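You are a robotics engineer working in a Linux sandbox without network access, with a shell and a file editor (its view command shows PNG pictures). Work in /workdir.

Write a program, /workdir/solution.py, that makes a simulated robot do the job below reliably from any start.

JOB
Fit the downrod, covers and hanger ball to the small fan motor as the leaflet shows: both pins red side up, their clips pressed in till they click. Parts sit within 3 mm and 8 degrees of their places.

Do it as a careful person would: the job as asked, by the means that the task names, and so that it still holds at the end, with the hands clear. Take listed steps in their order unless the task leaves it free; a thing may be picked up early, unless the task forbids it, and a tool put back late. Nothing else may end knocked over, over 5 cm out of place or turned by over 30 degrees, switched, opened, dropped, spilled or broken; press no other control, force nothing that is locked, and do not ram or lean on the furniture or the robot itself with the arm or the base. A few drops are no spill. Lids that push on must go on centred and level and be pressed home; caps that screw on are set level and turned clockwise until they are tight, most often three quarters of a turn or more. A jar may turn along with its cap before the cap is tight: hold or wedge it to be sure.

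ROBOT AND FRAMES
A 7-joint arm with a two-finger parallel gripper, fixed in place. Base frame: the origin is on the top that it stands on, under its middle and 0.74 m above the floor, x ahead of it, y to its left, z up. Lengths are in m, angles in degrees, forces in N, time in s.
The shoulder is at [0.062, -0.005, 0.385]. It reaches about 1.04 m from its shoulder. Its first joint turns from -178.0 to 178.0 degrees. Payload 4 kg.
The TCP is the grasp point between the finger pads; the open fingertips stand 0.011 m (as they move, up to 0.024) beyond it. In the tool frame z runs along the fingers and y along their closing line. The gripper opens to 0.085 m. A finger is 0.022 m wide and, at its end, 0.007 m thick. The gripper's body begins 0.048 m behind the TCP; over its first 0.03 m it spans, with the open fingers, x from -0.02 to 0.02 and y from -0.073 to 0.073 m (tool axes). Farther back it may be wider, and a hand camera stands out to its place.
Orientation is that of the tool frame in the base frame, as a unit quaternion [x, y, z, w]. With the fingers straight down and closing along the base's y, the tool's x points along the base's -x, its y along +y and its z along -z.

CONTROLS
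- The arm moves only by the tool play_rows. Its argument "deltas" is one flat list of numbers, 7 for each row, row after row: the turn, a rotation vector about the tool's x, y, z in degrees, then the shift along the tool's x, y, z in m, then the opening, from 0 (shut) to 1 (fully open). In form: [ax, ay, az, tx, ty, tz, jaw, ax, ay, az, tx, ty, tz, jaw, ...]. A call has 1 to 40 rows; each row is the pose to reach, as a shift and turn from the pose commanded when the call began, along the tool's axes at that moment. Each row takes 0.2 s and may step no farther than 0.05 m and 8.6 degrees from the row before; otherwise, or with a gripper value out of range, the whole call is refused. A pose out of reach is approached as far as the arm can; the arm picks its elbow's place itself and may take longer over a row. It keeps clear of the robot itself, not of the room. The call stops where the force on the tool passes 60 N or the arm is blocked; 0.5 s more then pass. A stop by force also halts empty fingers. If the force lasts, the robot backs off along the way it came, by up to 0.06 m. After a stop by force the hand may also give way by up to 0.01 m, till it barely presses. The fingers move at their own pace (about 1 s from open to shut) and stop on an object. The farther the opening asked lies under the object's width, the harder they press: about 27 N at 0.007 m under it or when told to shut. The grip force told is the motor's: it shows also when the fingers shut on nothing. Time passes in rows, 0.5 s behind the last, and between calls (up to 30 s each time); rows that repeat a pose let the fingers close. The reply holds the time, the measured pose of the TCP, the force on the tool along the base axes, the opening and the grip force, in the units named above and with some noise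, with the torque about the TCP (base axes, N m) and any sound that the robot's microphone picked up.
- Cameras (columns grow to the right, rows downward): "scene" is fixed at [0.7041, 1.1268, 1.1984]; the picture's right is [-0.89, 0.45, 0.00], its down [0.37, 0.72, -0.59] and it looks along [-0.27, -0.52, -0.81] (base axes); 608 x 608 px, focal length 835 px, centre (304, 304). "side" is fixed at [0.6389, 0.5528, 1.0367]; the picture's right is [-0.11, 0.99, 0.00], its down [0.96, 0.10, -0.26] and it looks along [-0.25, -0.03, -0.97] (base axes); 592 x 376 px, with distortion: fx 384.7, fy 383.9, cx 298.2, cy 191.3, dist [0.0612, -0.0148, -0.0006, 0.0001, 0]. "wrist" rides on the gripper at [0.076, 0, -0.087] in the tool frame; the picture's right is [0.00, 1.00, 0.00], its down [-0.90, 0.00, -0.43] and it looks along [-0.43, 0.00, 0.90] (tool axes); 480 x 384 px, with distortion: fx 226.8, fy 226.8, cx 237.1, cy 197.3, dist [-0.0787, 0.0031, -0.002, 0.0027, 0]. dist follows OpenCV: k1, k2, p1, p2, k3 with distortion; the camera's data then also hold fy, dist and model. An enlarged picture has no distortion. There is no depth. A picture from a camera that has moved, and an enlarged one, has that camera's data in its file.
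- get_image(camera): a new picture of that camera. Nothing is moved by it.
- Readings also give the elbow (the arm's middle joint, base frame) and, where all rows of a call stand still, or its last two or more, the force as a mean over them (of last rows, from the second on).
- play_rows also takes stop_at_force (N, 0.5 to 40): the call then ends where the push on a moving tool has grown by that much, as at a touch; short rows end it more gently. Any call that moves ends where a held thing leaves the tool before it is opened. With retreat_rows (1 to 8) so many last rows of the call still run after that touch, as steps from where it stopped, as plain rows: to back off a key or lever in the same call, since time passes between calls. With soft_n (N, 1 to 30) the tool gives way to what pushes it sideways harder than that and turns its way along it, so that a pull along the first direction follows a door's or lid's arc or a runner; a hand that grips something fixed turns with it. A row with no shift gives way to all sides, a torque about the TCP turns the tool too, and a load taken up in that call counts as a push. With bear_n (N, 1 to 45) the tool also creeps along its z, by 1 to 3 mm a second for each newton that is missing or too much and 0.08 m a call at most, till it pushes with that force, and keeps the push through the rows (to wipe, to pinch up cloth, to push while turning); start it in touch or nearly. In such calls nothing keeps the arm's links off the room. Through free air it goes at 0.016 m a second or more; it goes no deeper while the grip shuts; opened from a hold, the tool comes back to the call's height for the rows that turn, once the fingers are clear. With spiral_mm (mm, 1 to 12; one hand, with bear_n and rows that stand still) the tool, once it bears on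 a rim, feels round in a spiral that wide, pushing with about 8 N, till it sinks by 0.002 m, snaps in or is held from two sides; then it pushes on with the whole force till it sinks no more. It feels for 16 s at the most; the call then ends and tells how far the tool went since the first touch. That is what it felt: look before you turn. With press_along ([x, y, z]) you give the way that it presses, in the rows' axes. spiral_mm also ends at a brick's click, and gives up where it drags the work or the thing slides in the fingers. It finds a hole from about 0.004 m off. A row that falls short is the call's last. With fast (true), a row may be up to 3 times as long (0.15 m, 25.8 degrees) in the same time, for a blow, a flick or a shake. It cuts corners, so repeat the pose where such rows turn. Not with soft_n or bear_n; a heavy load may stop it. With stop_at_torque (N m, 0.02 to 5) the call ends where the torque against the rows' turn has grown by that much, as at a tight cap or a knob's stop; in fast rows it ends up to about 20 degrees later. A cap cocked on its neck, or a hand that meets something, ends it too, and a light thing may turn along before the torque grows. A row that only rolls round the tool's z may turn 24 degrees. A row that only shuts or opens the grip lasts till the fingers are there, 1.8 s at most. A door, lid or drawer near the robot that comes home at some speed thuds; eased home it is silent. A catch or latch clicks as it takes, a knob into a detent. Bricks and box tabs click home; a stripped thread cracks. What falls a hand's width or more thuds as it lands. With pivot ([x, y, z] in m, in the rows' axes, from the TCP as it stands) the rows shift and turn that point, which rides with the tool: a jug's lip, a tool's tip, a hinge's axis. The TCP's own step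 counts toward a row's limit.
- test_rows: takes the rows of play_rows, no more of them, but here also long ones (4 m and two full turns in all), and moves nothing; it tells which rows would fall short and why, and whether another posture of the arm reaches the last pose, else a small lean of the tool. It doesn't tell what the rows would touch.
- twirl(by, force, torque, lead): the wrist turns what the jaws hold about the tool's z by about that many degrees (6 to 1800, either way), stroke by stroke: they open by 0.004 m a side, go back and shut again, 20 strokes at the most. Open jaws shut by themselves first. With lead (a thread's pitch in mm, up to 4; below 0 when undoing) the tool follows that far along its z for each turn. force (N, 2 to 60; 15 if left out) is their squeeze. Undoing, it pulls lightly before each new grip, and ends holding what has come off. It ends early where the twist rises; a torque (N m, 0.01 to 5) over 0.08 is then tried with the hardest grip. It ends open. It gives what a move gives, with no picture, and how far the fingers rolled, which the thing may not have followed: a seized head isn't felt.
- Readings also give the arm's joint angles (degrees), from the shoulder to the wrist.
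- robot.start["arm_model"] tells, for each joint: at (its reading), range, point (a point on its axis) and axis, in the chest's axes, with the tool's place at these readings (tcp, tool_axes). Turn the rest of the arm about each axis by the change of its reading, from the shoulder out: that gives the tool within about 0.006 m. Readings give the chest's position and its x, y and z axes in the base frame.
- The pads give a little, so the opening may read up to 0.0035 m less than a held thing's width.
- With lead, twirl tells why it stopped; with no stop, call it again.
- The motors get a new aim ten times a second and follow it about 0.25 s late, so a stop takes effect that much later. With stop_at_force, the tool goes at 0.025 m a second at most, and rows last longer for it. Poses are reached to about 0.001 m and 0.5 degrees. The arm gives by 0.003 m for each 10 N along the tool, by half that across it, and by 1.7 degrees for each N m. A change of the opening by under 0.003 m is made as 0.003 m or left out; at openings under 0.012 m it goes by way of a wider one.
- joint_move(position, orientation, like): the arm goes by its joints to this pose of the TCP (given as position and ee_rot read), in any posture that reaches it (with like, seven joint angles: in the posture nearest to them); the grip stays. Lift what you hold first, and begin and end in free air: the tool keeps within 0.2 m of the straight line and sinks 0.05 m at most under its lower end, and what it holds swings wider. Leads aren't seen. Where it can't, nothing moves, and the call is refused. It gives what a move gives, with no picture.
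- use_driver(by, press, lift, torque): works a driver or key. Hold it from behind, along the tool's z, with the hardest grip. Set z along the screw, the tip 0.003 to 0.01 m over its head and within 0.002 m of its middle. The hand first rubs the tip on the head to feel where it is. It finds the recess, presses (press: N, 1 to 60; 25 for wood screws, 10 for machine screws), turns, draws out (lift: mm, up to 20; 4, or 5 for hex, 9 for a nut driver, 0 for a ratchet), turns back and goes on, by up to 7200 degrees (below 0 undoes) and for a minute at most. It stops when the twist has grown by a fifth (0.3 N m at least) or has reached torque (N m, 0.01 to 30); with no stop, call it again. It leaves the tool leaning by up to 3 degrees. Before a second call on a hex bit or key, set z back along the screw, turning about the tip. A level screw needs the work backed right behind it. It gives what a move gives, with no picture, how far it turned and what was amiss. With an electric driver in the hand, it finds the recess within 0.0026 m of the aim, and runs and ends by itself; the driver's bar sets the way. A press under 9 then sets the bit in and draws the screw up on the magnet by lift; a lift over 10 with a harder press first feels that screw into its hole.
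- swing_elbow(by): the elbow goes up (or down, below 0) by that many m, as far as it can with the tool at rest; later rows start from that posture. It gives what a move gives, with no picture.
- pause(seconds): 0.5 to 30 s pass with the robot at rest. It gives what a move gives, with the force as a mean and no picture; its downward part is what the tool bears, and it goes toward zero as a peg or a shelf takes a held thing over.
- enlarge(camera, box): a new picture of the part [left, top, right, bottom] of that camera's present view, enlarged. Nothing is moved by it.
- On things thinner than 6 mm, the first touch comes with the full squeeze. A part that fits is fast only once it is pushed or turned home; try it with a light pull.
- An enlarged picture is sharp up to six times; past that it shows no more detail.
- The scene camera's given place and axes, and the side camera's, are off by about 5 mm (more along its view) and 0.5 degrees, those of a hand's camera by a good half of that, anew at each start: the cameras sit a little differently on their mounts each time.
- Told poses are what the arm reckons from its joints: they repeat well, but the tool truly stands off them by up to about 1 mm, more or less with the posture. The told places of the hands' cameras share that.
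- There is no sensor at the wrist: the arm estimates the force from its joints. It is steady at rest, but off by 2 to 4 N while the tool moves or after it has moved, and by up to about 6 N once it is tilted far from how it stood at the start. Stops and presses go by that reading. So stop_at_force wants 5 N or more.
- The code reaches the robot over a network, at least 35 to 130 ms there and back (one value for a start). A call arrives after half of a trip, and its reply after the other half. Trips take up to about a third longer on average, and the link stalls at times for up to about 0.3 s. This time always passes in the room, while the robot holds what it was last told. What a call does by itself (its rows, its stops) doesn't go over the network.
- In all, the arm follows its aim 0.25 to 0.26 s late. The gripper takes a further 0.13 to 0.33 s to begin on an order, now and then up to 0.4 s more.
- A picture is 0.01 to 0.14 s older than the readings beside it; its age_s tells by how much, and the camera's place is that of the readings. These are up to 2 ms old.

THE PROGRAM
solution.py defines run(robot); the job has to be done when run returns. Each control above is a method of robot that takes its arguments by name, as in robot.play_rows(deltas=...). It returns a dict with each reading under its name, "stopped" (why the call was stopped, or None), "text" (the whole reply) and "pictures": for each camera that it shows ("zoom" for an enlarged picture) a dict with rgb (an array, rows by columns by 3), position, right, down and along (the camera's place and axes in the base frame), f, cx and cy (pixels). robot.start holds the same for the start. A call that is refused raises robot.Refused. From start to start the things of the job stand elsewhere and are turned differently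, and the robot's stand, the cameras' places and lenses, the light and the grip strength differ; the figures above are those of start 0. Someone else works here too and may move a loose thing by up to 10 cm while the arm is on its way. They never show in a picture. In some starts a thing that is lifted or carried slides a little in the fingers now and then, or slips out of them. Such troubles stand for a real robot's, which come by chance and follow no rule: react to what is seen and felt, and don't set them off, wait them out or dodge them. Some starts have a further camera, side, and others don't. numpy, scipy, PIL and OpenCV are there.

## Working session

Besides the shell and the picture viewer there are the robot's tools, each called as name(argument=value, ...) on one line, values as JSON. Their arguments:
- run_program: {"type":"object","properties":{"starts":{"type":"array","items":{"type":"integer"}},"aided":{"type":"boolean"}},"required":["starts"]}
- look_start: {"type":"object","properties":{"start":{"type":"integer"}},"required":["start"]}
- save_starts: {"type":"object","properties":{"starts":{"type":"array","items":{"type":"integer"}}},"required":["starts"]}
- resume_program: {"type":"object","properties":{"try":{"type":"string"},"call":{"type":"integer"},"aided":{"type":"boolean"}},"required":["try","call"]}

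Start 0 reads:
t: 0.0
position: [0.5026, 0.2838, 0.2937]
ee_rot: [0.0, 1.0, 0.0, -0.001]
force: [0.0, 0.0, 0.0]
wrist_torque: [0.0, 0.0, 0.0]
width: 0.0853
grasp_force: 0.1
joint angles: [24.8, 35.6, -13.4, 79.0, 8.4, 66.5, 141.0]
elbow: [0.283, 0.097, 0.728]
chest position: [-0.0, -0.0, 0.3847]
chest axes: [[1.0, -0.0002, 0.0], [0.0002, 1.0, 0.0], [0.0, 0.0, 1.0]]
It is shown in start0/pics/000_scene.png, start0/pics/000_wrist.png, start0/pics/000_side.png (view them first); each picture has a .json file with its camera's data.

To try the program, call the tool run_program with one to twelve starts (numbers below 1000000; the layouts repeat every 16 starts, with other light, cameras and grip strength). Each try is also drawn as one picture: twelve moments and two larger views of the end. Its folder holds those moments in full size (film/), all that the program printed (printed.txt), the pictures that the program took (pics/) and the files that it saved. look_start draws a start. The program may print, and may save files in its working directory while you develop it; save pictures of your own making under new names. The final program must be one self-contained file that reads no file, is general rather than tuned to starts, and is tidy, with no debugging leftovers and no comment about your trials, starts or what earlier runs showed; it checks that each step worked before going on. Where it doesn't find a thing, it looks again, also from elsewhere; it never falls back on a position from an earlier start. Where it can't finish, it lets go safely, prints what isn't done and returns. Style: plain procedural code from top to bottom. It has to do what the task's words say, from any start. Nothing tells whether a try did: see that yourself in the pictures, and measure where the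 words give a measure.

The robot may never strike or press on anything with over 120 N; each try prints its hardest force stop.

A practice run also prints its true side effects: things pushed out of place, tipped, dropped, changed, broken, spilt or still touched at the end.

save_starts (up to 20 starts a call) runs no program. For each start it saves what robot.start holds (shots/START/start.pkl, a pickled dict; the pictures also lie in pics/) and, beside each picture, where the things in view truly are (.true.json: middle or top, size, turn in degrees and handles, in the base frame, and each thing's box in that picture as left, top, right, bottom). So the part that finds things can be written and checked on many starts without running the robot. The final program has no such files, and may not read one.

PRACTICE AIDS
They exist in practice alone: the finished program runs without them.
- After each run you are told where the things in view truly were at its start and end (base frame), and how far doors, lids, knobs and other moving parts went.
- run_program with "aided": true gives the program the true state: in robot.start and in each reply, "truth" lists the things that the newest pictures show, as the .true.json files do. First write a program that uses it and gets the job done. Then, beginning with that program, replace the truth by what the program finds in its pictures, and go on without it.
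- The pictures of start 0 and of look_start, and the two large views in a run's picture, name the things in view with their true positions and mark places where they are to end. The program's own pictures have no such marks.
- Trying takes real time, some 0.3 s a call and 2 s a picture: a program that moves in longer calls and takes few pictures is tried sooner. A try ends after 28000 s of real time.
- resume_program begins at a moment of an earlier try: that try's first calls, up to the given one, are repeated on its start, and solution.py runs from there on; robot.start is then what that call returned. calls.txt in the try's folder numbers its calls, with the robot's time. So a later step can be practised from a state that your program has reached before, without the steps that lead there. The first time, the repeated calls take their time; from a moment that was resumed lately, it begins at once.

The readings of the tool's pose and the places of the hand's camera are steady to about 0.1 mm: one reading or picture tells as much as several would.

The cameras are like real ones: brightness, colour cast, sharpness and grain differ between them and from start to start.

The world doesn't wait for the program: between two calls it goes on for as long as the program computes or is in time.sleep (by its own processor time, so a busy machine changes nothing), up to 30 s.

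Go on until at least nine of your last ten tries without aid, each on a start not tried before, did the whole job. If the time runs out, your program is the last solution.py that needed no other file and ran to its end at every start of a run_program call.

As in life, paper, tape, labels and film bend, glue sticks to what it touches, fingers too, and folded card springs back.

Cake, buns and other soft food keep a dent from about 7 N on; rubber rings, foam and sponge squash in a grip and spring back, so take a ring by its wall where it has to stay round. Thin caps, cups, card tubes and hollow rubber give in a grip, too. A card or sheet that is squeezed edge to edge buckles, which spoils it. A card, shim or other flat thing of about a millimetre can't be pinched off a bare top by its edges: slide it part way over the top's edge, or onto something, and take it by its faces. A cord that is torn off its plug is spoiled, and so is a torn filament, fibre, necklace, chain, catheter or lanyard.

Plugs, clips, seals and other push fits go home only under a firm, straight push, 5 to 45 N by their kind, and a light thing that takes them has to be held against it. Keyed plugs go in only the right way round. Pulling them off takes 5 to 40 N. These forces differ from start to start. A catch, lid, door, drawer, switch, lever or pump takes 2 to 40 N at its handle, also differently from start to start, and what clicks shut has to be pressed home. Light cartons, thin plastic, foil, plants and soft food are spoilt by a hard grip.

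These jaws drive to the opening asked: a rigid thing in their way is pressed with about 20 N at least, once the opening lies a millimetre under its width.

```bash
cd /workdir; ls -laR . | head -50; cat start0/pics/*.json; nproc; free -g
```

```text
.:
total 16
drwxr-xr-x  4 agent agent 4096 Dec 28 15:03 .
drwxr-xr-x 22 root  root  4096 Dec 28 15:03 ..
drwxr-xr-x  2 agent agent 4096 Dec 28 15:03 pics
drwxr-xr-x  3 agent agent 4096 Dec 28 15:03 start0

./pics:
total 8
drwxr-xr-x 2 agent agent 4096 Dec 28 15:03 .
drwxr-xr-x 4 agent agent 4096 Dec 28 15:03 ..

./start0:
total 12
drwxr-xr-x 3 agent agent 4096 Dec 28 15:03 .
drwxr-xr-x 4 agent agent 4096 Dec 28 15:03 ..
drwxr-xr-x 2 agent agent 4096 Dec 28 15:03 pics

./start0/pics:
total 1008
drwxr-xr-x 2 agent agent   4096 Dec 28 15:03 .
drwxr-xr-x 3 agent agent   4096 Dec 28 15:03 ..
-rw-r--r-- 1 agent agent    196 Jan  1  1970 000_scene.json
-rw-r--r-- 1 agent agent 497599 Jan  1  1970 000_scene.png
-rw-r--r-- 1 agent agent    277 Jan  1  1970 000_side.json
-rw-r--r-- 1 agent agent 305367 Jan  1  1970 000_side.png
-rw-r--r-- 1 agent agent    272 Jan  1  1970 000_wrist.json
-rw-r--r-- 1 agent agent 200766 Jan  1  1970 000_wrist.png
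{"position": [0.7041, 1.1268, 1.1984], "right": [-0.8914, 0.4532, 0.0], "down": [0.3666, 0.721, -0.588], "along": [-0.2665, -0.5241, -0.8089], "f": 835.2, "cx": 304.0, "cy": 304.0, "age_s": 0.037}{"position": [0.6389, 0.5528, 1.0367], "right": [-0.1078, 0.9942, 0.0], "down": [0.9612, 0.1042, -0.2553], "along": [-0.2539, -0.0275, -0.9668], "f": 384.7, "cx": 298.2, "cy": 191.3, "fy": 383.9, "dist": [0.0612, -0.0148, -0.0006, 0.0001, 0], "model": "radial", "age_s": 0.047}{"position": [0.4265, 0.2846, 0.3802], "right": [-0.001, 1.0, -0.0007], "down": [0.9033, 0.0013, 0.429], "along": [0.429, -0.0003, -0.9033], "f": 226.8, "cx": 237.1, "cy": 197.3, "fy": 226.8, "dist": [-0.0787, 0.0031, -0.002, 0.0027, 0], "model": "radial", "age_s": 0.028}2
               total        used        free      shared  buff/cache   available
Mem:               3           0           3           0           0           3
Swap:              0           0           0
```

View /workdir/start0/pics/000_scene.png

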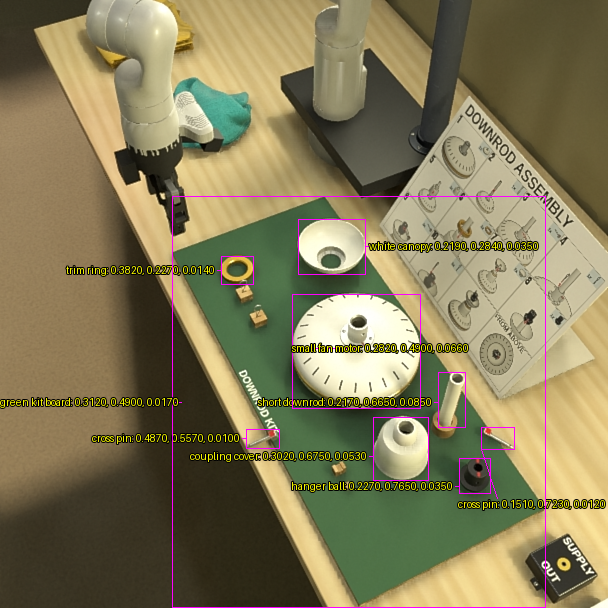

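View /workdir/start0/pics/000_wrist.png

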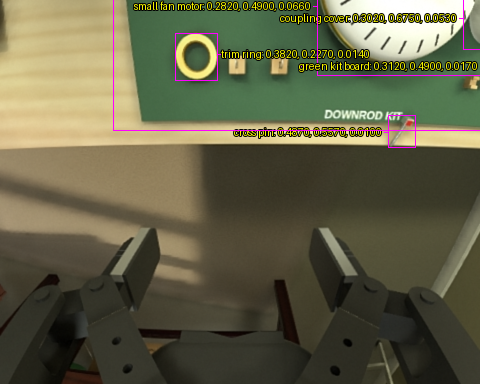

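View /workdir/start0/pics/000_side.png

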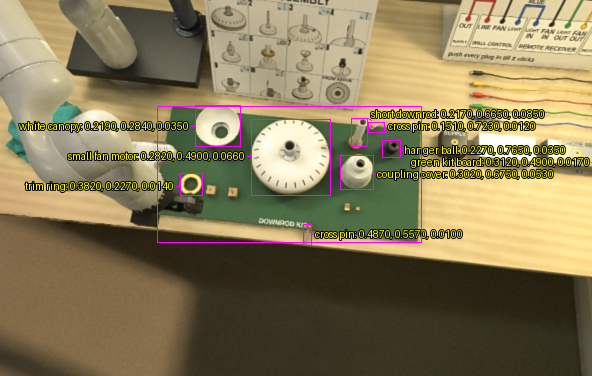

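save_starts(starts=[0,1,2,3,4,5,6,7,8,9,10,11,12,13,14,15])

```text
shots/0: start.pkl, pics/000_scene.true.json, pics/000_wrist.true.json, pics/000_side.true.json
shots/1: start.pkl, pics/000_scene.true.json, pics/000_wrist.true.json, pics/000_side.true.json
shots/2: start.pkl, pics/000_scene.true.json, pics/000_wrist.true.json, pics/000_side.true.json
shots/3: start.pkl, pics/000_scene.true.json, pics/000_wrist.true.json, pics/000_side.true.json
shots/4: start.pkl, pics/000_scene.true.json, pics/000_wrist.true.json, pics/000_side.true.json
shots/5: start.pkl, pics/000_scene.true.json, pics/000_wrist.true.json, pics/000_side.true.json
shots/6: start.pkl, pics/000_scene.true.json, pics/000_wrist.true.json, pics/000_side.true.json
shots/7: start.pkl, pics/000_scene.true.json, pics/000_wrist.true.json, pics/000_side.true.json
shots/8: start.pkl, pics/000_scene.true.json, pics/000_wrist.true.json, pics/000_side.true.json
shots/9: start.pkl, pics/000_scene.true.json, pics/000_wrist.true.json, pics/000_side.true.json
shots/10: start.pkl, pics/000_scene.true.json, pics/000_wrist.true.json, pics/000_side.true.json
shots/11: start.pkl, pics/000_scene.true.json, pics/000_wrist.true.json, pics/000_side.true.json
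shots/12: start.pkl, pics/000_scene.true.json, pics/000_wrist.true.json, pics/000_side.true.json
shots/13: start.pkl, pics/000_scene.true.json, pics/000_wrist.true.json, pics/000_side.true.json
shots/14: start.pkl, pics/000_scene.true.json, pics/000_wrist.true.json, pics/000_side.true.json
shots/15: start.pkl, pics/000_scene.true.json, pics/000_wrist.true.json, pics/000_side.true.json
```

```bash
cd /workdir; ls -R . | head -60
```

```text
.:
pics
shots
start0

./pics:

./shots:
0
1
10
11
12
13
14
15
2
3
4
5
6
7
8
9

./shots/0:
pics
start.pkl

./shots/0/pics:
000_scene.json
000_scene.png
000_scene.true.json
000_side.json
000_side.png
000_side.true.json
000_wrist.json
000_wrist.png
000_wrist.true.json

./shots/1:
pics
start.pkl

./shots/1/pics:
000_scene.json
000_scene.png
000_scene.true.json
000_side.json
000_side.png
000_side.true.json
000_wrist.json
000_wrist.png
000_wrist.true.json

./shots/10:
pics
start.pkl

./shots/10/pics:
```

```bash
cd /workdir; cat shots/0/pics/000_scene.true.json; echo; cat shots/0/pics/000_side.true.json; echo; python3 -c "
import pickle
s=pickle.load(open('shots/0/start.pkl','rb'))
for k,v in s.items():
    if k!='pictures': print(k,v)
for k,v in s['pictures'].items():
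    print(k,{a:(b if a!='rgb' else b.shape) for a,b in v.items()})
"; python3 -c "import cv2,scipy,numpy,sys;print(cv2.__version__,scipy.__version__,numpy.__version__,sys.version)"; pip list 2>/dev/null
```

```text
{"time_s": 0.0, "things": [{"name": "short downrod", "centre": [0.217, 0.665, 0.085], "size": [0.021, 0.021, 0.152], "yaw": 115.0, "tilt": 0, "foot_top_z": [0.009, 0.161], "box": [438, 372, 465, 427]}, {"name": "cross pin", "centre": [0.151, 0.723, 0.012], "size": [0.054, 0.012, 0.014], "yaw": -53.0, "tilt": 14, "foot_top_z": [-0.001, 0.025], "box": [481, 427, 514, 449]}, {"name": "coupling cover", "centre": [0.302, 0.675, 0.053], "size": [0.086, 0.084, 0.088], "yaw": 2.0, "tilt": 0, "foot_top_z": [0.009, 0.097], "box": [373, 417, 428, 480]}, {"name": "trim ring", "centre": [0.382, 0.227, 0.014], "size": [0.058, 0.057, 0.01], "yaw": -148.0, "tilt": 0, "foot_top_z": [0.009, 0.019], "box": [221, 256, 253, 284]}, {"name": "white canopy", "centre": [0.219, 0.284, 0.035], "size": [0.121, 0.118, 0.053], "yaw": -157.0, "tilt": 0, "foot_top_z": [0.009, 0.062], "box": [298, 219, 365, 274]}, {"name": "hanger ball", "centre": [0.227, 0.765, 0.035], "size": [0.046, 0.046, 0.052], "yaw": 60.0, "tilt": 0, "foot_top_z": [0.009, 0.061], "box": [459, 458, 490, 493]}, {"name": "cross pin", "centre": [0.487, 0.557, 0.01], "size": [0.054, 0.012, 0.014], "yaw": 171.0, "tilt": 19, "foot_top_z": [-0.005, 0.026], "box": [246, 429, 279, 448]}, {"name": "small fan motor", "centre": [0.282, 0.49, 0.066], "size": [0.21, 0.21, 0.114], "yaw": 90.0, "tilt": 0, "foot_top_z": [0.009, 0.123], "box": [292, 294, 420, 408]}, {"name": "green kit board", "centre": [0.312, 0.49, 0.017], "size": [0.72, 0.32, 0.033], "yaw": 90.0, "tilt": 0, "foot_top_z": [0.0, 0.033], "box": [172, 196, 545, 607]}]}
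{"time_s": 0.0, "things": [{"name": "short downrod", "centre": [0.217, 0.665, 0.085], "size": [0.021, 0.021, 0.152], "yaw": 115.0, "tilt": 0, "foot_top_z": [0.009, 0.161], "box": [351, 118, 367, 146]}, {"name": "cross pin", "centre": [0.151, 0.723, 0.012], "size": [0.054, 0.012, 0.014], "yaw": -53.0, "tilt": 14, "foot_top_z": [-0.001, 0.025], "box": [368, 122, 384, 132]}, {"name": "coupling cover", "centre": [0.302, 0.675, 0.053], "size": [0.086, 0.084, 0.088], "yaw": 2.0, "tilt": 0, "foot_top_z": [0.009, 0.097], "box": [340, 155, 373, 189]}, {"name": "trim ring", "centre": [0.382, 0.227, 0.014], "size": [0.058, 0.057, 0.01], "yaw": -148.0, "tilt": 0, "foot_top_z": [0.009, 0.019], "box": [180, 173, 202, 195]}, {"name": "white canopy", "centre": [0.219, 0.284, 0.035], "size": [0.121, 0.118, 0.053], "yaw": -157.0, "tilt": 0, "foot_top_z": [0.009, 0.062], "box": [195, 105, 240, 146]}, {"name": "hanger ball", "centre": [0.227, 0.765, 0.035], "size": [0.046, 0.046, 0.052], "yaw": 60.0, "tilt": 0, "foot_top_z": [0.009, 0.061], "box": [382, 140, 400, 157]}, {"name": "cross pin", "centre": [0.487, 0.557, 0.01], "size": [0.054, 0.012, 0.014], "yaw": 171.0, "tilt": 19, "foot_top_z": [-0.005, 0.026], "box": [303, 224, 311, 245]}, {"name": "small fan motor", "centre": [0.282, 0.49, 0.066], "size": [0.21, 0.21, 0.114], "yaw": 90.0, "tilt": 0, "foot_top_z": [0.009, 0.123], "box": [251, 119, 330, 195]}, {"name": "green kit board", "centre": [0.312, 0.49, 0.017], "size": [0.72, 0.32, 0.033], "yaw": 90.0, "tilt": 0, "foot_top_z": [0.0, 0.033], "box": [157, 106, 421, 242]}]}
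stopped None
text t: 0.0
position: [0.5026, 0.2838, 0.2937]
ee_rot: [0.0, 1.0, 0.0, -0.001]
force: [0.0, 0.0, 0.0]
wrist_torque: [0.0, 0.0, 0.0]
width: 0.0853
grasp_force: 0.1
joint angles: [24.8, 35.6, -13.4, 79.0, 8.4, 66.5, 141.0]
elbow: [0.283, 0.097, 0.728]
chest position: [-0.0, -0.0, 0.3847]
chest axes: [[1.0, -0.0002, 0.0], [0.0002, 1.0, 0.0], [0.0, 0.0, 1.0]]
t 0.0
position [0.5026, 0.2838, 0.2937]
ee_rot [0.0, 1.0, 0.0, -0.001]
force [0.0, 0.0, 0.0]
wrist_torque [0.0, 0.0, 0.0]
width 0.0853
grasp_force 0.1
joint angles [24.8, 35.6, -13.4, 79.0, 8.4, 66.5, 141.0]
elbow [0.283, 0.097, 0.728]
chest position [-0.0, -0.0, 0.3847]
chest axes [[1.0, -0.0002, 0.0], [0.0002, 1.0, 0.0], [0.0, 0.0, 1.0]]
arm_model {'at': [24.78, 35.56, -13.36, 78.96, 8.4, 66.54, 140.95], 'range': [[-175.0, 175.0], [-126.0, 126.0], [-175.0, 175.0], [2.0, 145.0], [-175.0, 175.0], [-117.0, 117.0], [-175.0, 175.0]], 'point': [[0.06, 0.0, -0.1283], [0.0623, -0.0049, 0.0], [0.176, 0.0406, 0.1712], [0.2834, 0.097, 0.3432], [0.428, 0.2227, 0.2608], [0.5032, 0.2841, 0.2184], [0.5029, 0.2841, 0.051]], 'axis': [[0.0, 0.0, 1.0], [-0.4191, 0.9079, 0.0], [-0.528, -0.2437, -0.8135], [-0.5785, 0.8045, 0.1344], [-0.7113, -0.5782, 0.3996], [-0.6306, 0.7761, 0.0004], [0.0015, 0.0006, 1.0]], 'slides': [False, False, False, False, False, False, False], 'tcp': [0.5026, 0.284, -0.0911], 'tool_axes': [[-1.0, -0.0008, 0.0015], [-0.0008, 1.0, -0.0006], [-0.0015, -0.0006, -1.0]]}
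scene {'position': array([0.7041, 1.1268, 1.1984]), 'right': array([-0.8914,  0.4532,  0.    ]), 'down': array([ 0.3666,  0.721 , -0.588 ]), 'along': array([-0.2665, -0.5241, -0.8089]), 'f': 835.2, 'cx': 304.0, 'cy': 304.0, 'age_s': 0.037, 'rgb': (608, 608, 3)}
wrist {'position': array([0.4265, 0.2846, 0.3802]), 'right': array([-1.e-03,  1.e+00, -7.e-04]), 'down': array([0.9033, 0.0013, 0.429 ]), 'along': array([ 4.290e-01, -3.000e-04, -9.033e-01]), 'f': 226.8, 'cx': 237.1, 'cy': 197.3, 'fy': 226.8, 'dist': array([-0.0787,  0.0031, -0.002 ,  0.0027,  0.    ]), 'model': 'radial', 'age_s': 0.028, 'rgb': (384, 480, 3)}
side {'position': array([0.6389, 0.5528, 1.0367]), 'right': array([-0.1078,  0.9942,  0.    ]), 'down': array([ 0.9612,  0.1042, -0.2553]), 'along': array([-0.2539, -0.0275, -0.9668]), 'f': 384.7, 'cx': 298.2, 'cy': 191.3, 'fy': 383.9, 'dist': array([ 0.0612, -0.0148, -0.0006,  0.0001,  0.    ]), 'model': 'radial', 'age_s': 0.047, 'rgb': (376, 592, 3)}
4.12.0 1.16.1 2.3.5 3.13.15 (main, Aug  5 2026, 12:25:43) [GCC 15.3.0]
```

```bash
cd /workdir; mkdir -p v; python3 -c "
from PIL import Image
for g in range(4):
    W=Image.new('RGB',(1216,1216))
    for i in range(4):
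        im=Image.open(f'shots/{g*4+i}/pics/000_scene.png'); print(im.size)
        W.paste(im,((i%2)*608,(i//2)*608))
    W.save(f'v/scenes{g}.png')
"
```

```text
(608, 608)
(608, 608)
(608, 608)
(608, 608)
(608, 608)
(608, 608)
(608, 608)
(608, 608)
(608, 608)
(608, 608)
(608, 608)
(608, 608)
(608, 608)
(608, 608)
(608, 608)
(608, 608)
```

View /workdir/v/scenes0.png

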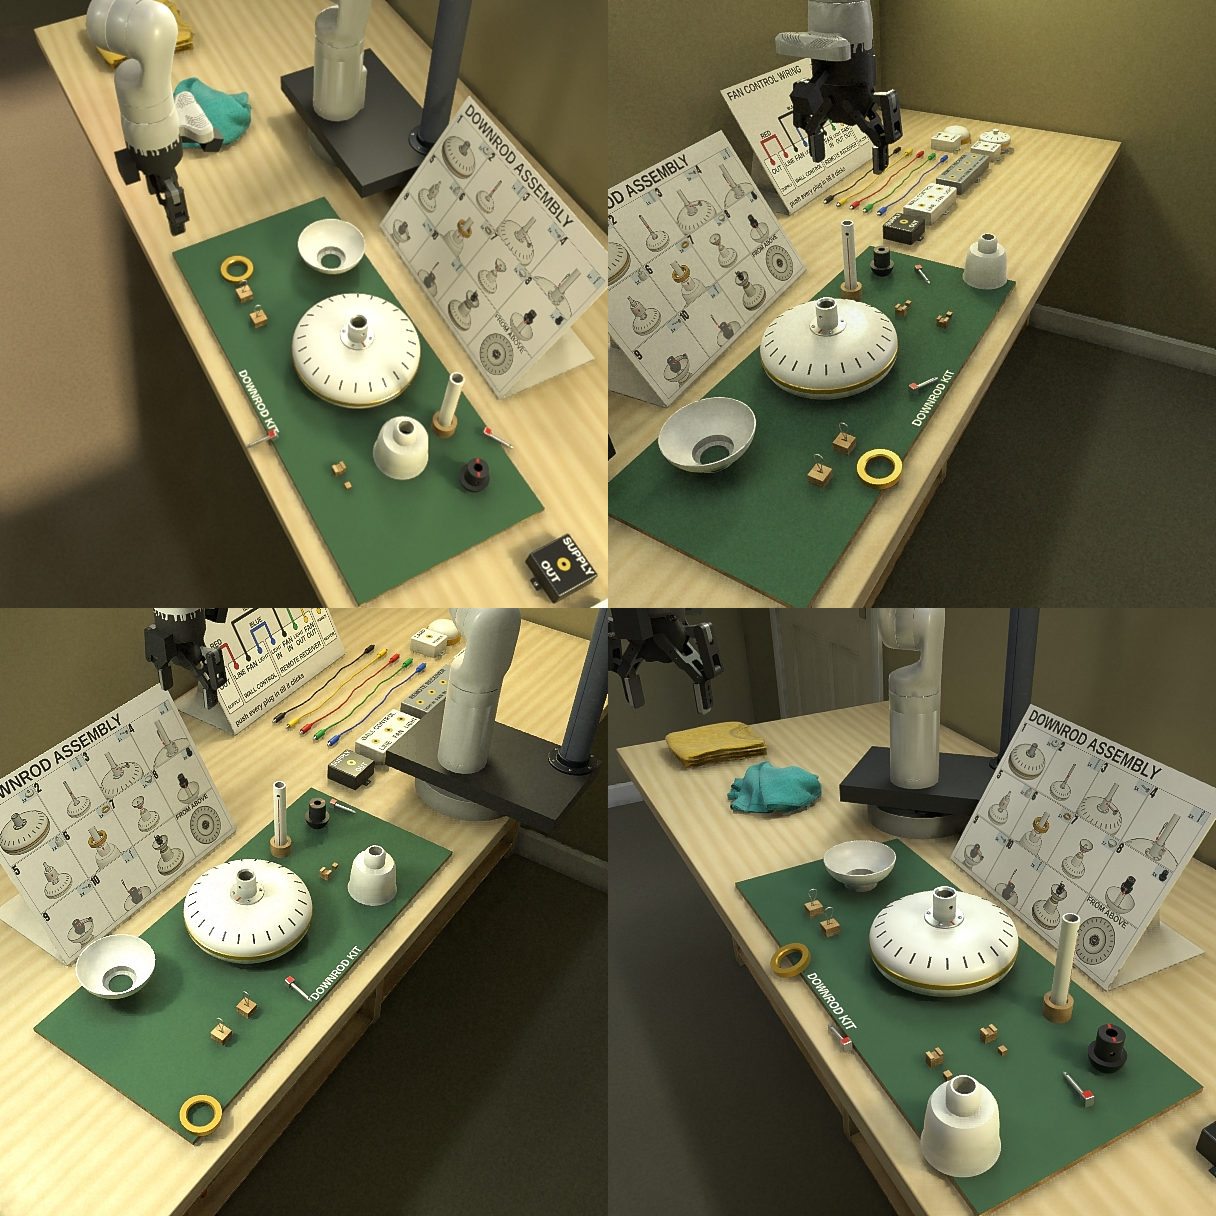

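View /workdir/v/scenes1.png

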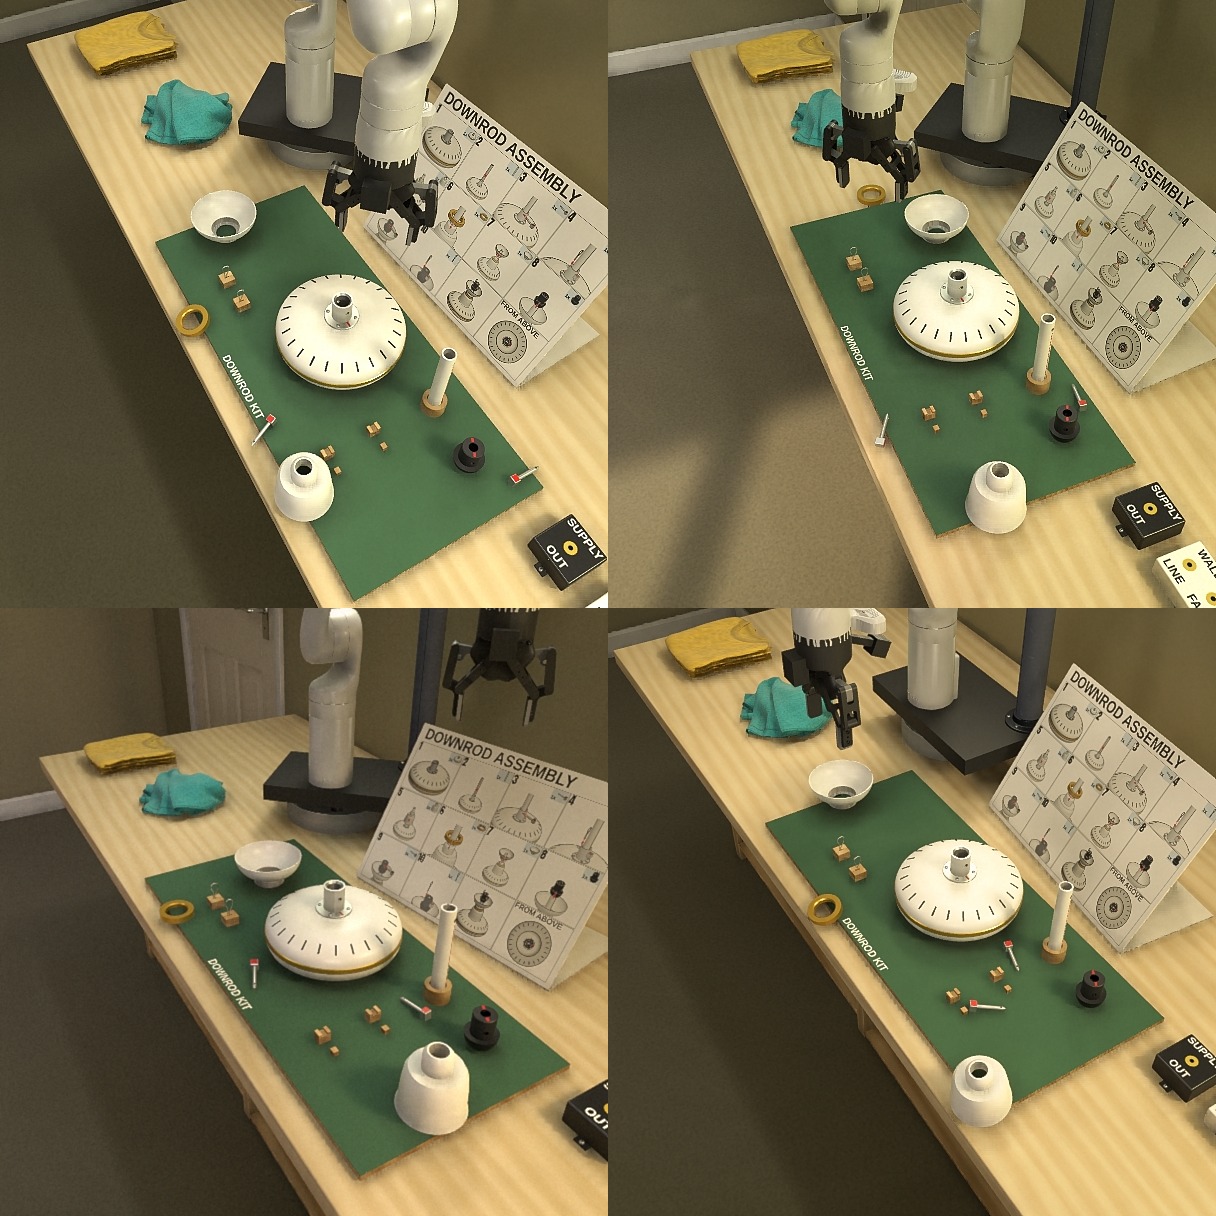

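View /workdir/v/scenes2.png

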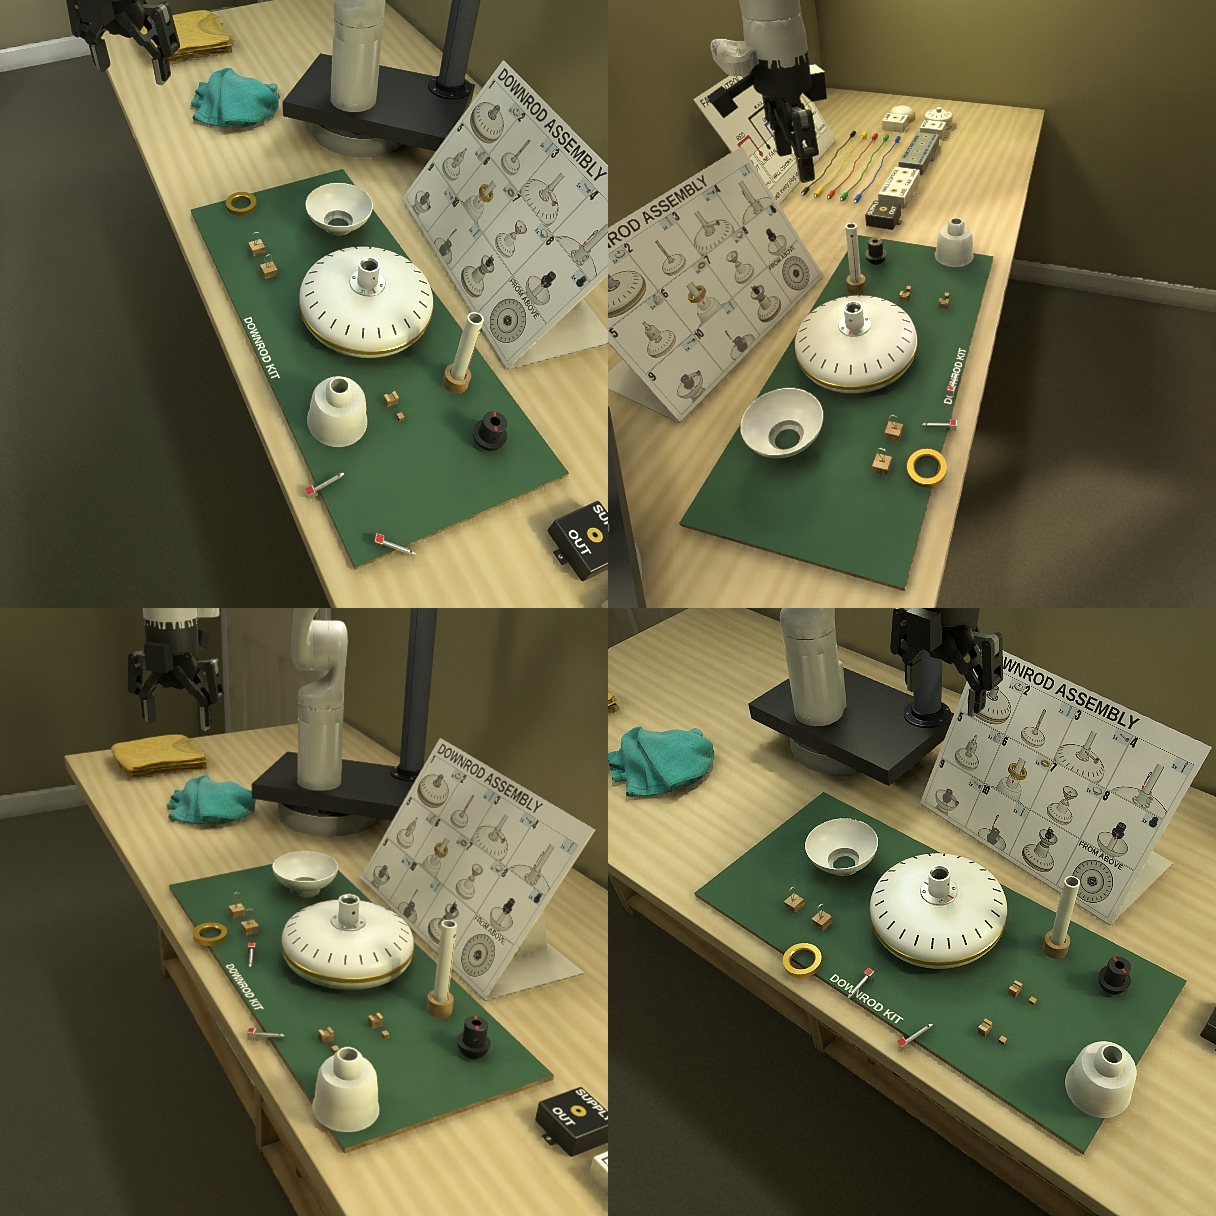

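View /workdir/v/scenes3.png

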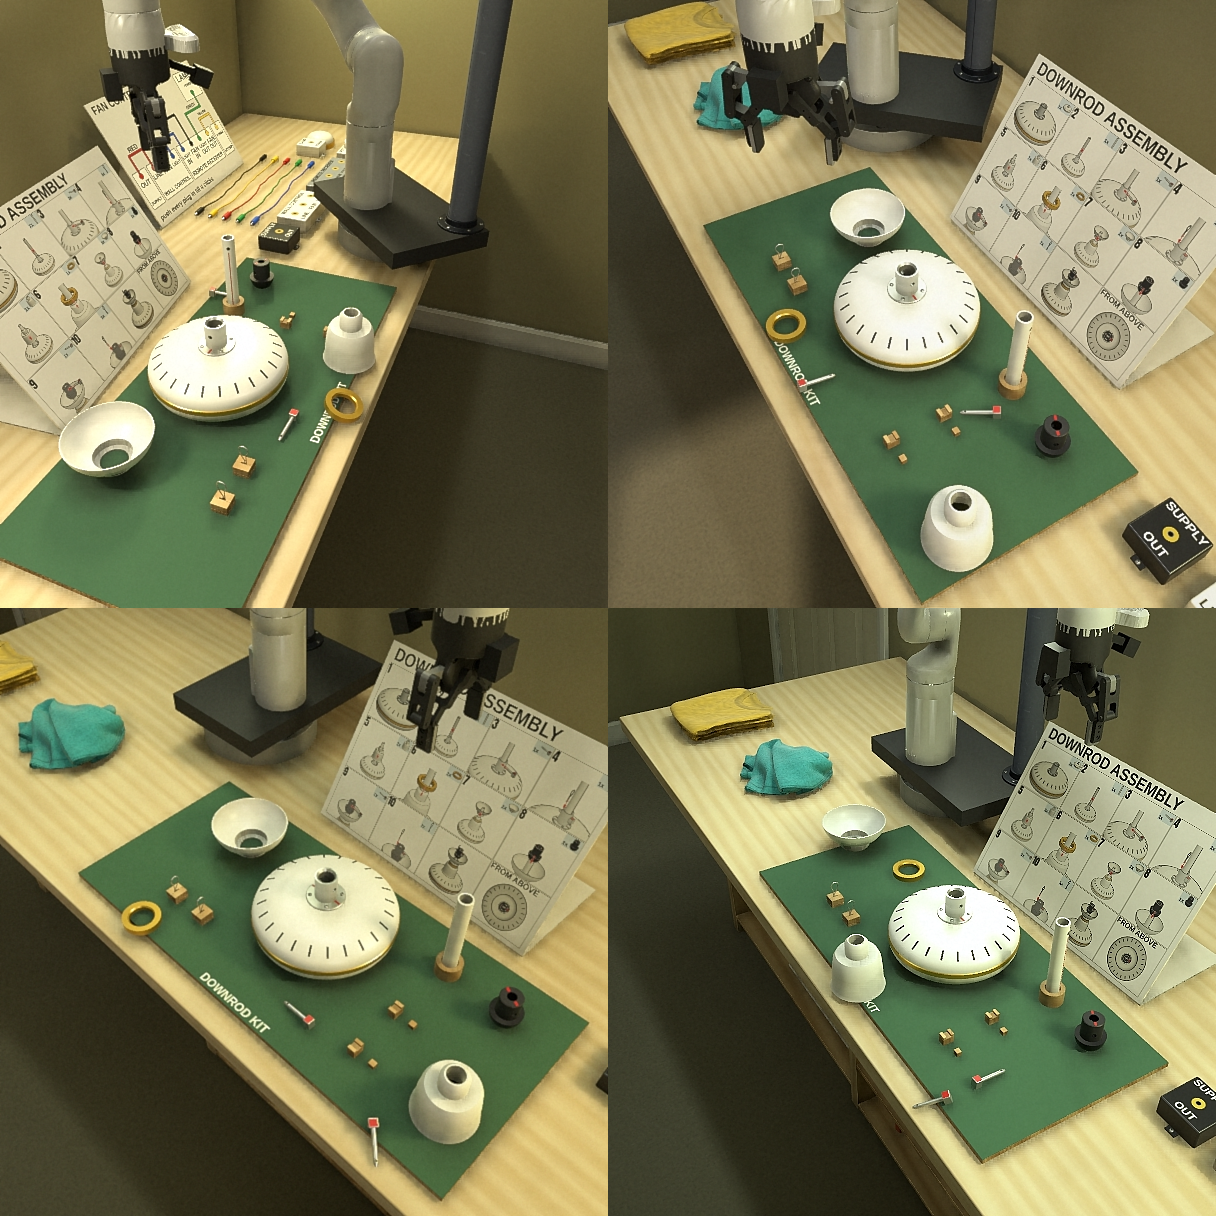

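```bash
cd /workdir; cat > tab.py <<'E'
import json,pickle,glob,numpy as np,sys
for s in map(int,sys.argv[1:]):
    st=pickle.load(open(f'shots/{s}/start.pkl','rb'))
    T={}
    for f in glob.glob(f'shots/{s}/pics/*.true.json'):
        for t in json.load(open(f))['things']:
            T[(t['name'],tuple(t['centre']))]=t
    print('==',s,st['position'],st['ee_rot'],st['joint angles'],st['chest position'],list(st['pictures']), st['pictures']['scene']['position'],st['pictures']['scene']['f'],st['pictures']['wrist']['f'])
    b=[t for t in T.values() if 'board' in t['name']][0]
    a=np.radians(b['yaw']);R=np.array([[np.cos(a),np.sin(a)],[-np.sin(a),np.cos(a)]])
    for k in sorted(T):
        t=T[k]
        print('  %-16s'%t['name'],t['centre'],t['yaw'],t['tilt'],'| board',np.round(R@(np.array(t['centre'][:2])-b['centre'][:2]),3),(t['yaw']-b['yaw']+180)%360-180,t['size'])
E
python3 tab.py $(seq 0 15)
```

```text
== 0 [0.5026, 0.2838, 0.2937] [0.0, 1.0, 0.0, -0.001] [24.8, 35.6, -13.4, 79.0, 8.4, 66.5, 141.0] [-0.0, -0.0, 0.3847] ['scene', 'wrist', 'side'] [0.7041 1.1268 1.1984] 835.2 226.8
  coupling cover   [0.302, 0.675, 0.053] 2.0 0 | board [0.185 0.01 ] -88.0 [0.086, 0.084, 0.088]
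  cross pin        [0.151, 0.723, 0.012] -53.0 14 | board [0.233 0.161] -143.0 [0.054, 0.012, 0.014]
  cross pin        [0.487, 0.557, 0.01] 171.0 19 | board [ 0.067 -0.175] 81.0 [0.054, 0.012, 0.014]
  green kit board  [0.312, 0.49, 0.017] 90.0 0 | board [0. 0.] 0.0 [0.72, 0.32, 0.033]
  hanger ball      [0.227, 0.765, 0.035] 60.0 0 | board [0.275 0.085] -30.0 [0.046, 0.046, 0.052]
  short downrod    [0.217, 0.665, 0.085] 115.0 0 | board [0.175 0.095] 25.0 [0.021, 0.021, 0.152]
  small fan motor  [0.282, 0.49, 0.066] 90.0 0 | board [-0.    0.03] 0.0 [0.21, 0.21, 0.114]
  trim ring        [0.382, 0.227, 0.014] -148.0 0 | board [-0.263 -0.07 ] 122.0 [0.058, 0.057, 0.01]
  white canopy     [0.219, 0.284, 0.035] -157.0 0 | board [-0.206  0.093] 113.0 [0.121, 0.118, 0.053]
== 1 [0.4745, -0.2635, 0.3411] [0.002, 1.0, 0.0, 0.0] [-16.6, 28.7, 25.6, 82.9, -12.7, 71.3, -136.8] [0.0001, 0.0001, 0.385] ['scene', 'wrist', 'side'] [-0.1865 -0.6729  0.6523] 619.5 226.8
  coupling cover   [0.787, -0.363, 0.053] -99.0 0 | board [ 0.347 -0.101] -99.0 [0.086, 0.084, 0.088]
  cross pin        [0.452, -0.389, 0.014] 156.0 6 | board [ 0.012 -0.127] 156.0 [0.054, 0.012, 0.014]
  cross pin        [0.732, -0.257, 0.014] 51.0 6 | board [0.292 0.005] 51.0 [0.054, 0.012, 0.014]
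  downrod leaflet  [0.454, 0.046, 0.133] 5.0 0 | board [0.014 0.308] 5.0 [0.42, 0.193, 0.265]
  green kit board  [0.44, -0.262, 0.017] 0.0 0 | board [0. 0.] 0.0 [0.72, 0.32, 0.033]
  hanger ball      [0.715, -0.177, 0.035] -30.0 0 | board [0.275 0.085] -30.0 [0.046, 0.046, 0.052]
  short downrod    [0.615, -0.167, 0.085] 25.0 0 | board [0.175 0.095] 25.0 [0.021, 0.021, 0.152]
  small fan motor  [0.44, -0.232, 0.066] 0.0 0 | board [0.   0.03] 0.0 [0.21, 0.21, 0.114]
  spring clip      [0.235, -0.344, 0.034] 0.0 2 | board [-0.205 -0.082] 0.0 [0.001, 0.014, 0.041]
  spring clip      [0.295, -0.344, 0.034] 0.0 2 | board [-0.145 -0.082] 0.0 [0.001, 0.014, 0.041]
  trim ring        [0.28, -0.405, 0.014] 96.0 0 | board [-0.16  -0.143] 96.0 [0.058, 0.057, 0.01]
  white canopy     [0.205, -0.197, 0.035] 0.0 0 | board [-0.235  0.065] 0.0 [0.121, 0.118, 0.053]
== 2 [0.4379, -0.3215, 0.3178] [0.0, 1.0, 0.0, 0.0] [-36.1, 29.4, 7.1, 83.9, -3.8, 66.9, -136.3] [-0.0001, 0.0, 0.3848] ['scene', 'wrist', 'side'] [1.2756 0.5136 1.0451] 835.2 226.8
  coupling cover   [0.367, 0.004, 0.053] -107.0 0 | board [ 0.193 -0.092] 73.0 [0.086, 0.084, 0.088]
  cross pin        [0.222, -0.157, 0.014] -80.0 6 | board [0.338 0.069] 100.0 [0.054, 0.012, 0.014]
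  cross pin        [0.629, 0.037, 0.014] -99.0 6 | board [-0.069 -0.125] 81.0 [0.054, 0.012, 0.014]
  downrod leaflet  [0.59, -0.391, 0.133] 178.0 0 | board [-0.03   0.303] -2.0 [0.42, 0.193, 0.265]
  green kit board  [0.56, -0.088, 0.017] 180.0 0 | board [0. 0.] 0.0 [0.72, 0.32, 0.033]
  hanger ball      [0.285, -0.173, 0.035] 150.0 0 | board [0.275 0.085] -30.0 [0.046, 0.046, 0.052]
  short downrod    [0.385, -0.183, 0.085] -155.0 0 | board [0.175 0.095] 25.0 [0.021, 0.021, 0.152]
  small fan motor  [0.56, -0.118, 0.066] 180.0 0 | board [-0.    0.03] 0.0 [0.21, 0.21, 0.114]
  spring clip      [0.704, -0.006, 0.034] -180.0 2 | board [-0.144 -0.082] 0.0 [0.001, 0.014, 0.041]
  spring clip      [0.764, -0.006, 0.034] -180.0 2 | board [-0.204 -0.082] 0.0 [0.001, 0.014, 0.041]
  trim ring        [0.884, 0.056, 0.014] 13.0 0 | board [-0.324 -0.144] -167.0 [0.058, 0.057, 0.01]
  white canopy     [0.782, -0.199, 0.035] -85.0 0 | board [-0.222  0.111] 95.0 [0.121, 0.118, 0.053]
== 3 [0.5048, -0.2009, 0.3667] [0.0, 1.0, 0.0, -0.001] [-2.2, 28.5, 36.1, 80.7, -16.8, 76.2, -141.1] [-0.0001, 0.0, 0.3848] ['scene', 'wrist', 'side'] [1.2594 0.3    0.6225] 697.5 226.8Traceback (most recent call last):
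  File "/workdir/tab.py", line 9, in <module>
    b=[t for t in T.values() if 'board' in t['name']][0]
      ~~~~~~~~~~~~~~~~~~~~~~~~~~~~~~~~~~~~~~~~~~~~~~~^^^
IndexError: list index out of range
```

```bash
cd /workdir; cat > solution.py <<'E'
import numpy as np
from PIL import Image
def run(robot):
    for i,b in enumerate([[315,30,465,180],[450,75,600,225],[305,110,455,260],[420,170,570,320],[300,30,600,330],
       [170,270,230,330],[300,245,370,315],[420,260,510,350],[475,335,535,395],[230,350,280,400],[185,195,280,290],[445,420,540,515],[165,325,225,385],[360,360,440,440]]):
        r=robot.enlarge(camera='scene',box=b)
        p=r['pictures']['zoom']
        print(i,p['rgb'].shape,{k:v for k,v in p.items() if k!='rgb'},r['text'])
E
```

```text
(no output)
```

run_program(starts=[11])

```text
start 11: the program ran to its end; ended at 2 s after 14 calls; force stops 0; side effects: none; picture: runs/002_start11/film.png
truly, at the start (base frame, m): short downrod middle [0.217, 0.615, 0.085], turned 115.0 degrees; cross pin middle [0.45, 0.42, 0.014], turned 179.0 degrees; coupling cover middle [0.383, 0.773, 0.053], turned -88.0 degrees; trim ring middle [0.468, 0.322, 0.014], turned -14.0 degrees; white canopy middle [0.275, 0.238, 0.035], turned -142.0 degrees; hanger ball middle [0.227, 0.715, 0.035], turned 60.0 degrees; cross pin middle [0.467, 0.536, 0.013], turned -23.0 degrees; spring clip middle [0.394, 0.236, 0.034], turned 90.0 degrees; spring clip middle [0.394, 0.296, 0.034], turned 90.0 degrees; small fan motor middle [0.282, 0.44, 0.066], turned 90.0 degrees; downrod leaflet middle [-0.002, 0.464, 0.133], turned 83.0 degrees; green kit board middle [0.312, 0.44, 0.017], turned 90.0 degrees
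truly, at the end (base frame, m): short downrod middle [0.217, 0.615, 0.085], turned 115.0 degrees; cross pin middle [0.45, 0.42, 0.014], turned 179.0 degrees; coupling cover middle [0.383, 0.773, 0.053], turned -88.0 degrees; trim ring middle [0.468, 0.322, 0.014], turned -14.0 degrees; white canopy middle [0.275, 0.238, 0.035], turned -142.0 degrees; hanger ball middle [0.227, 0.715, 0.035], turned 60.0 degrees; cross pin middle [0.467, 0.536, 0.013], turned -23.0 degrees; spring clip middle [0.394, 0.236, 0.034], turned 90.0 degrees; spring clip middle [0.394, 0.296, 0.034], turned 90.0 degrees; small fan motor middle [0.282, 0.44, 0.066], turned 90.0 degrees; downrod leaflet middle [-0.002, 0.464, 0.133], turned 83.0 degrees; green kit board middle [0.312, 0.44, 0.017], turned 90.0 degrees
]), 'f': 6884.2, 'cx': 1357.9, 'cy': 344.5, 'age_s': 0.037} 10.13 times; it has an f, cx and cy of its own
6 (608, 608, 3) {'position': array([0.8451, 0.8283, 0.8453]), 'right': array([-0.6005,  0.7996,  0.    ]), 'down': array([ 0.6133,  0.4606, -0.6416]), 'along': array([-0.5131, -0.3853, -0.767 ]), 'f': 5900.8, 'cx': 34.7, 'cy': 512.5, 'age_s': 0.037} 8.69 times; it has an f, cx and cy of its own
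7 (608, 608, 3) {'position': array([0.8451, 0.8283, 0.8453]), 'right': array([-0.6005,  0.7996,  0.    ]), 'down': array([ 0.6133,  0.4606, -0.6416]), 'along': array([-0.5131, -0.3853, -0.767 ]), 'f': 4589.5, 'cx': -783.6, 'cy': 297.2, 'age_s': 0.037} 6.76 times; it has an f, cx and cy of its own
8 (608, 608, 3) {'position': array([0.8451, 0.8283, 0.8453]), 'right': array([-0.6005,  0.7996,  0.    ]), 'down': array([ 0.6133,  0.4606, -0.6416]), 'along': array([-0.5131, -0.3853, -0.767 ]), 'f': 6884.2, 'cx': -1732.8, 'cy': -314.1, 'age_s': 0.047} 10.13 times; it has an f, cx and cy of its own
9 (608, 608, 3) {'position': array([0.8451, 0.8283, 0.8453]), 'right': array([-0.6005,  0.7996,  0.    ]), 'down': array([ 0.6133,  0.4606, -0.6416]), 'along': array([-0.5131, -0.3853, -0.767 ]), 'f': 8261.1, 'cx': 899.8, 'cy': -559.4, 'age_s': 0.047} 12.16 times; it has an f, cx and cy of its own
10 (608, 608, 3) {'position': array([0.8451, 0.8283, 0.8453]), 'right': array([-0.6005,  0.7996,  0.    ]), 'down': array([ 0.6133,  0.4606, -0.6416]), 'along': array([-0.5131, -0.3853, -0.767 ]), 'f': 4347.9, 'cx': 761.6, 'cy': 697.6, 'age_s': 0.046} 6.40 times; it has an f, cx and cy of its own
11 (608, 608, 3) {'position': array([0.8451, 0.8283, 0.8453]), 'right': array([-0.6005,  0.7996,  0.    ]), 'down': array([ 0.6133,  0.4606, -0.6416]), 'along': array([-0.5131, -0.3853, -0.767 ]), 'f': 4347.9, 'cx': -902.4, 'cy': -742.4, 'age_s': 0.023} 6.40 times; it has an f, cx and cy of its own
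12 (608, 608, 3) {'position': array([0.8451, 0.8283, 0.8453]), 'right': array([-0.6005,  0.7996,  0.    ]), 'down': array([ 0.6133,  0.4606, -0.6416]), 'along': array([-0.5131, -0.3853, -0.767 ]), 'f': 6884.2, 'cx': 1408.5, 'cy': -212.8, 'age_s': 0.019} 10.13 times; it has an f, cx and cy of its own
13 (608, 608, 3) {'position': array([0.8451, 0.8283, 0.8453]), 'right': array([-0.6005,  0.7996,  0.    ]), 'down': array([ 0.6133,  0.4606, -0.6416]), 'along': array([-0.5131, -0.3853, -0.767 ]), 'f': 5163.2, 'cx': -425.6, 'cy': -425.6, 'age_s': 0.043} 7.60 times; it has an f, cx and cy of its own
```

```bash
cd /workdir; ls runs runs/002_start11 runs/002_start11/pics; cat > mont.py <<'E'
import sys
from PIL import Image, ImageDraw
def mont(out,files,cols=2,size=None):
    ims=[Image.open(f).convert('RGB') for f in files]
    if size: ims=[im.resize((size,int(im.height*size/im.width)),Image.LANCZOS) for im in ims]
    w=max(i.width for i in ims);h=max(i.height for i in ims)
    W=Image.new('RGB',(w*cols,h*((len(ims)+cols-1)//cols)))
    for i,im in enumerate(ims):
        ImageDraw.Draw(im).text((3,3),'/'.join(files[i].split('/')[-3::2]),fill=(255,0,255))
        W.paste(im,((i%cols)*w,(i//cols)*h))
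    W.save(out)
if __name__=='__main__':
    mont(sys.argv[1],sys.argv[4:],int(sys.argv[2]),int(sys.argv[3]) or None)
E
cd runs/002_start11/pics; F=($(ls $PWD/*zoom*.png)); cd /workdir; python3 mont.py v/a.png 2 0 ${F[@]:0:4}; python3 mont.py v/b.png 3 450 ${F[@]:5:9}
```

```text
runs:
002_start11

runs/002_start11:
calls.txt
film
film.png
pics
printed.txt
solution.py

runs/002_start11/pics:
000_scene.json
000_scene.png
000_side.json
000_side.png
000_wrist.json
000_wrist.png
001_zoom.json
001_zoom.png
002_zoom.json
002_zoom.png
003_zoom.json
003_zoom.png
004_zoom.json
004_zoom.png
005_zoom.json
005_zoom.png
006_zoom.json
006_zoom.png
007_zoom.json
007_zoom.png
008_zoom.json
008_zoom.png
009_zoom.json
009_zoom.png
010_zoom.json
010_zoom.png
011_zoom.json
011_zoom.png
012_zoom.json
012_zoom.png
013_zoom.json
013_zoom.png
014_zoom.json
014_zoom.png
```

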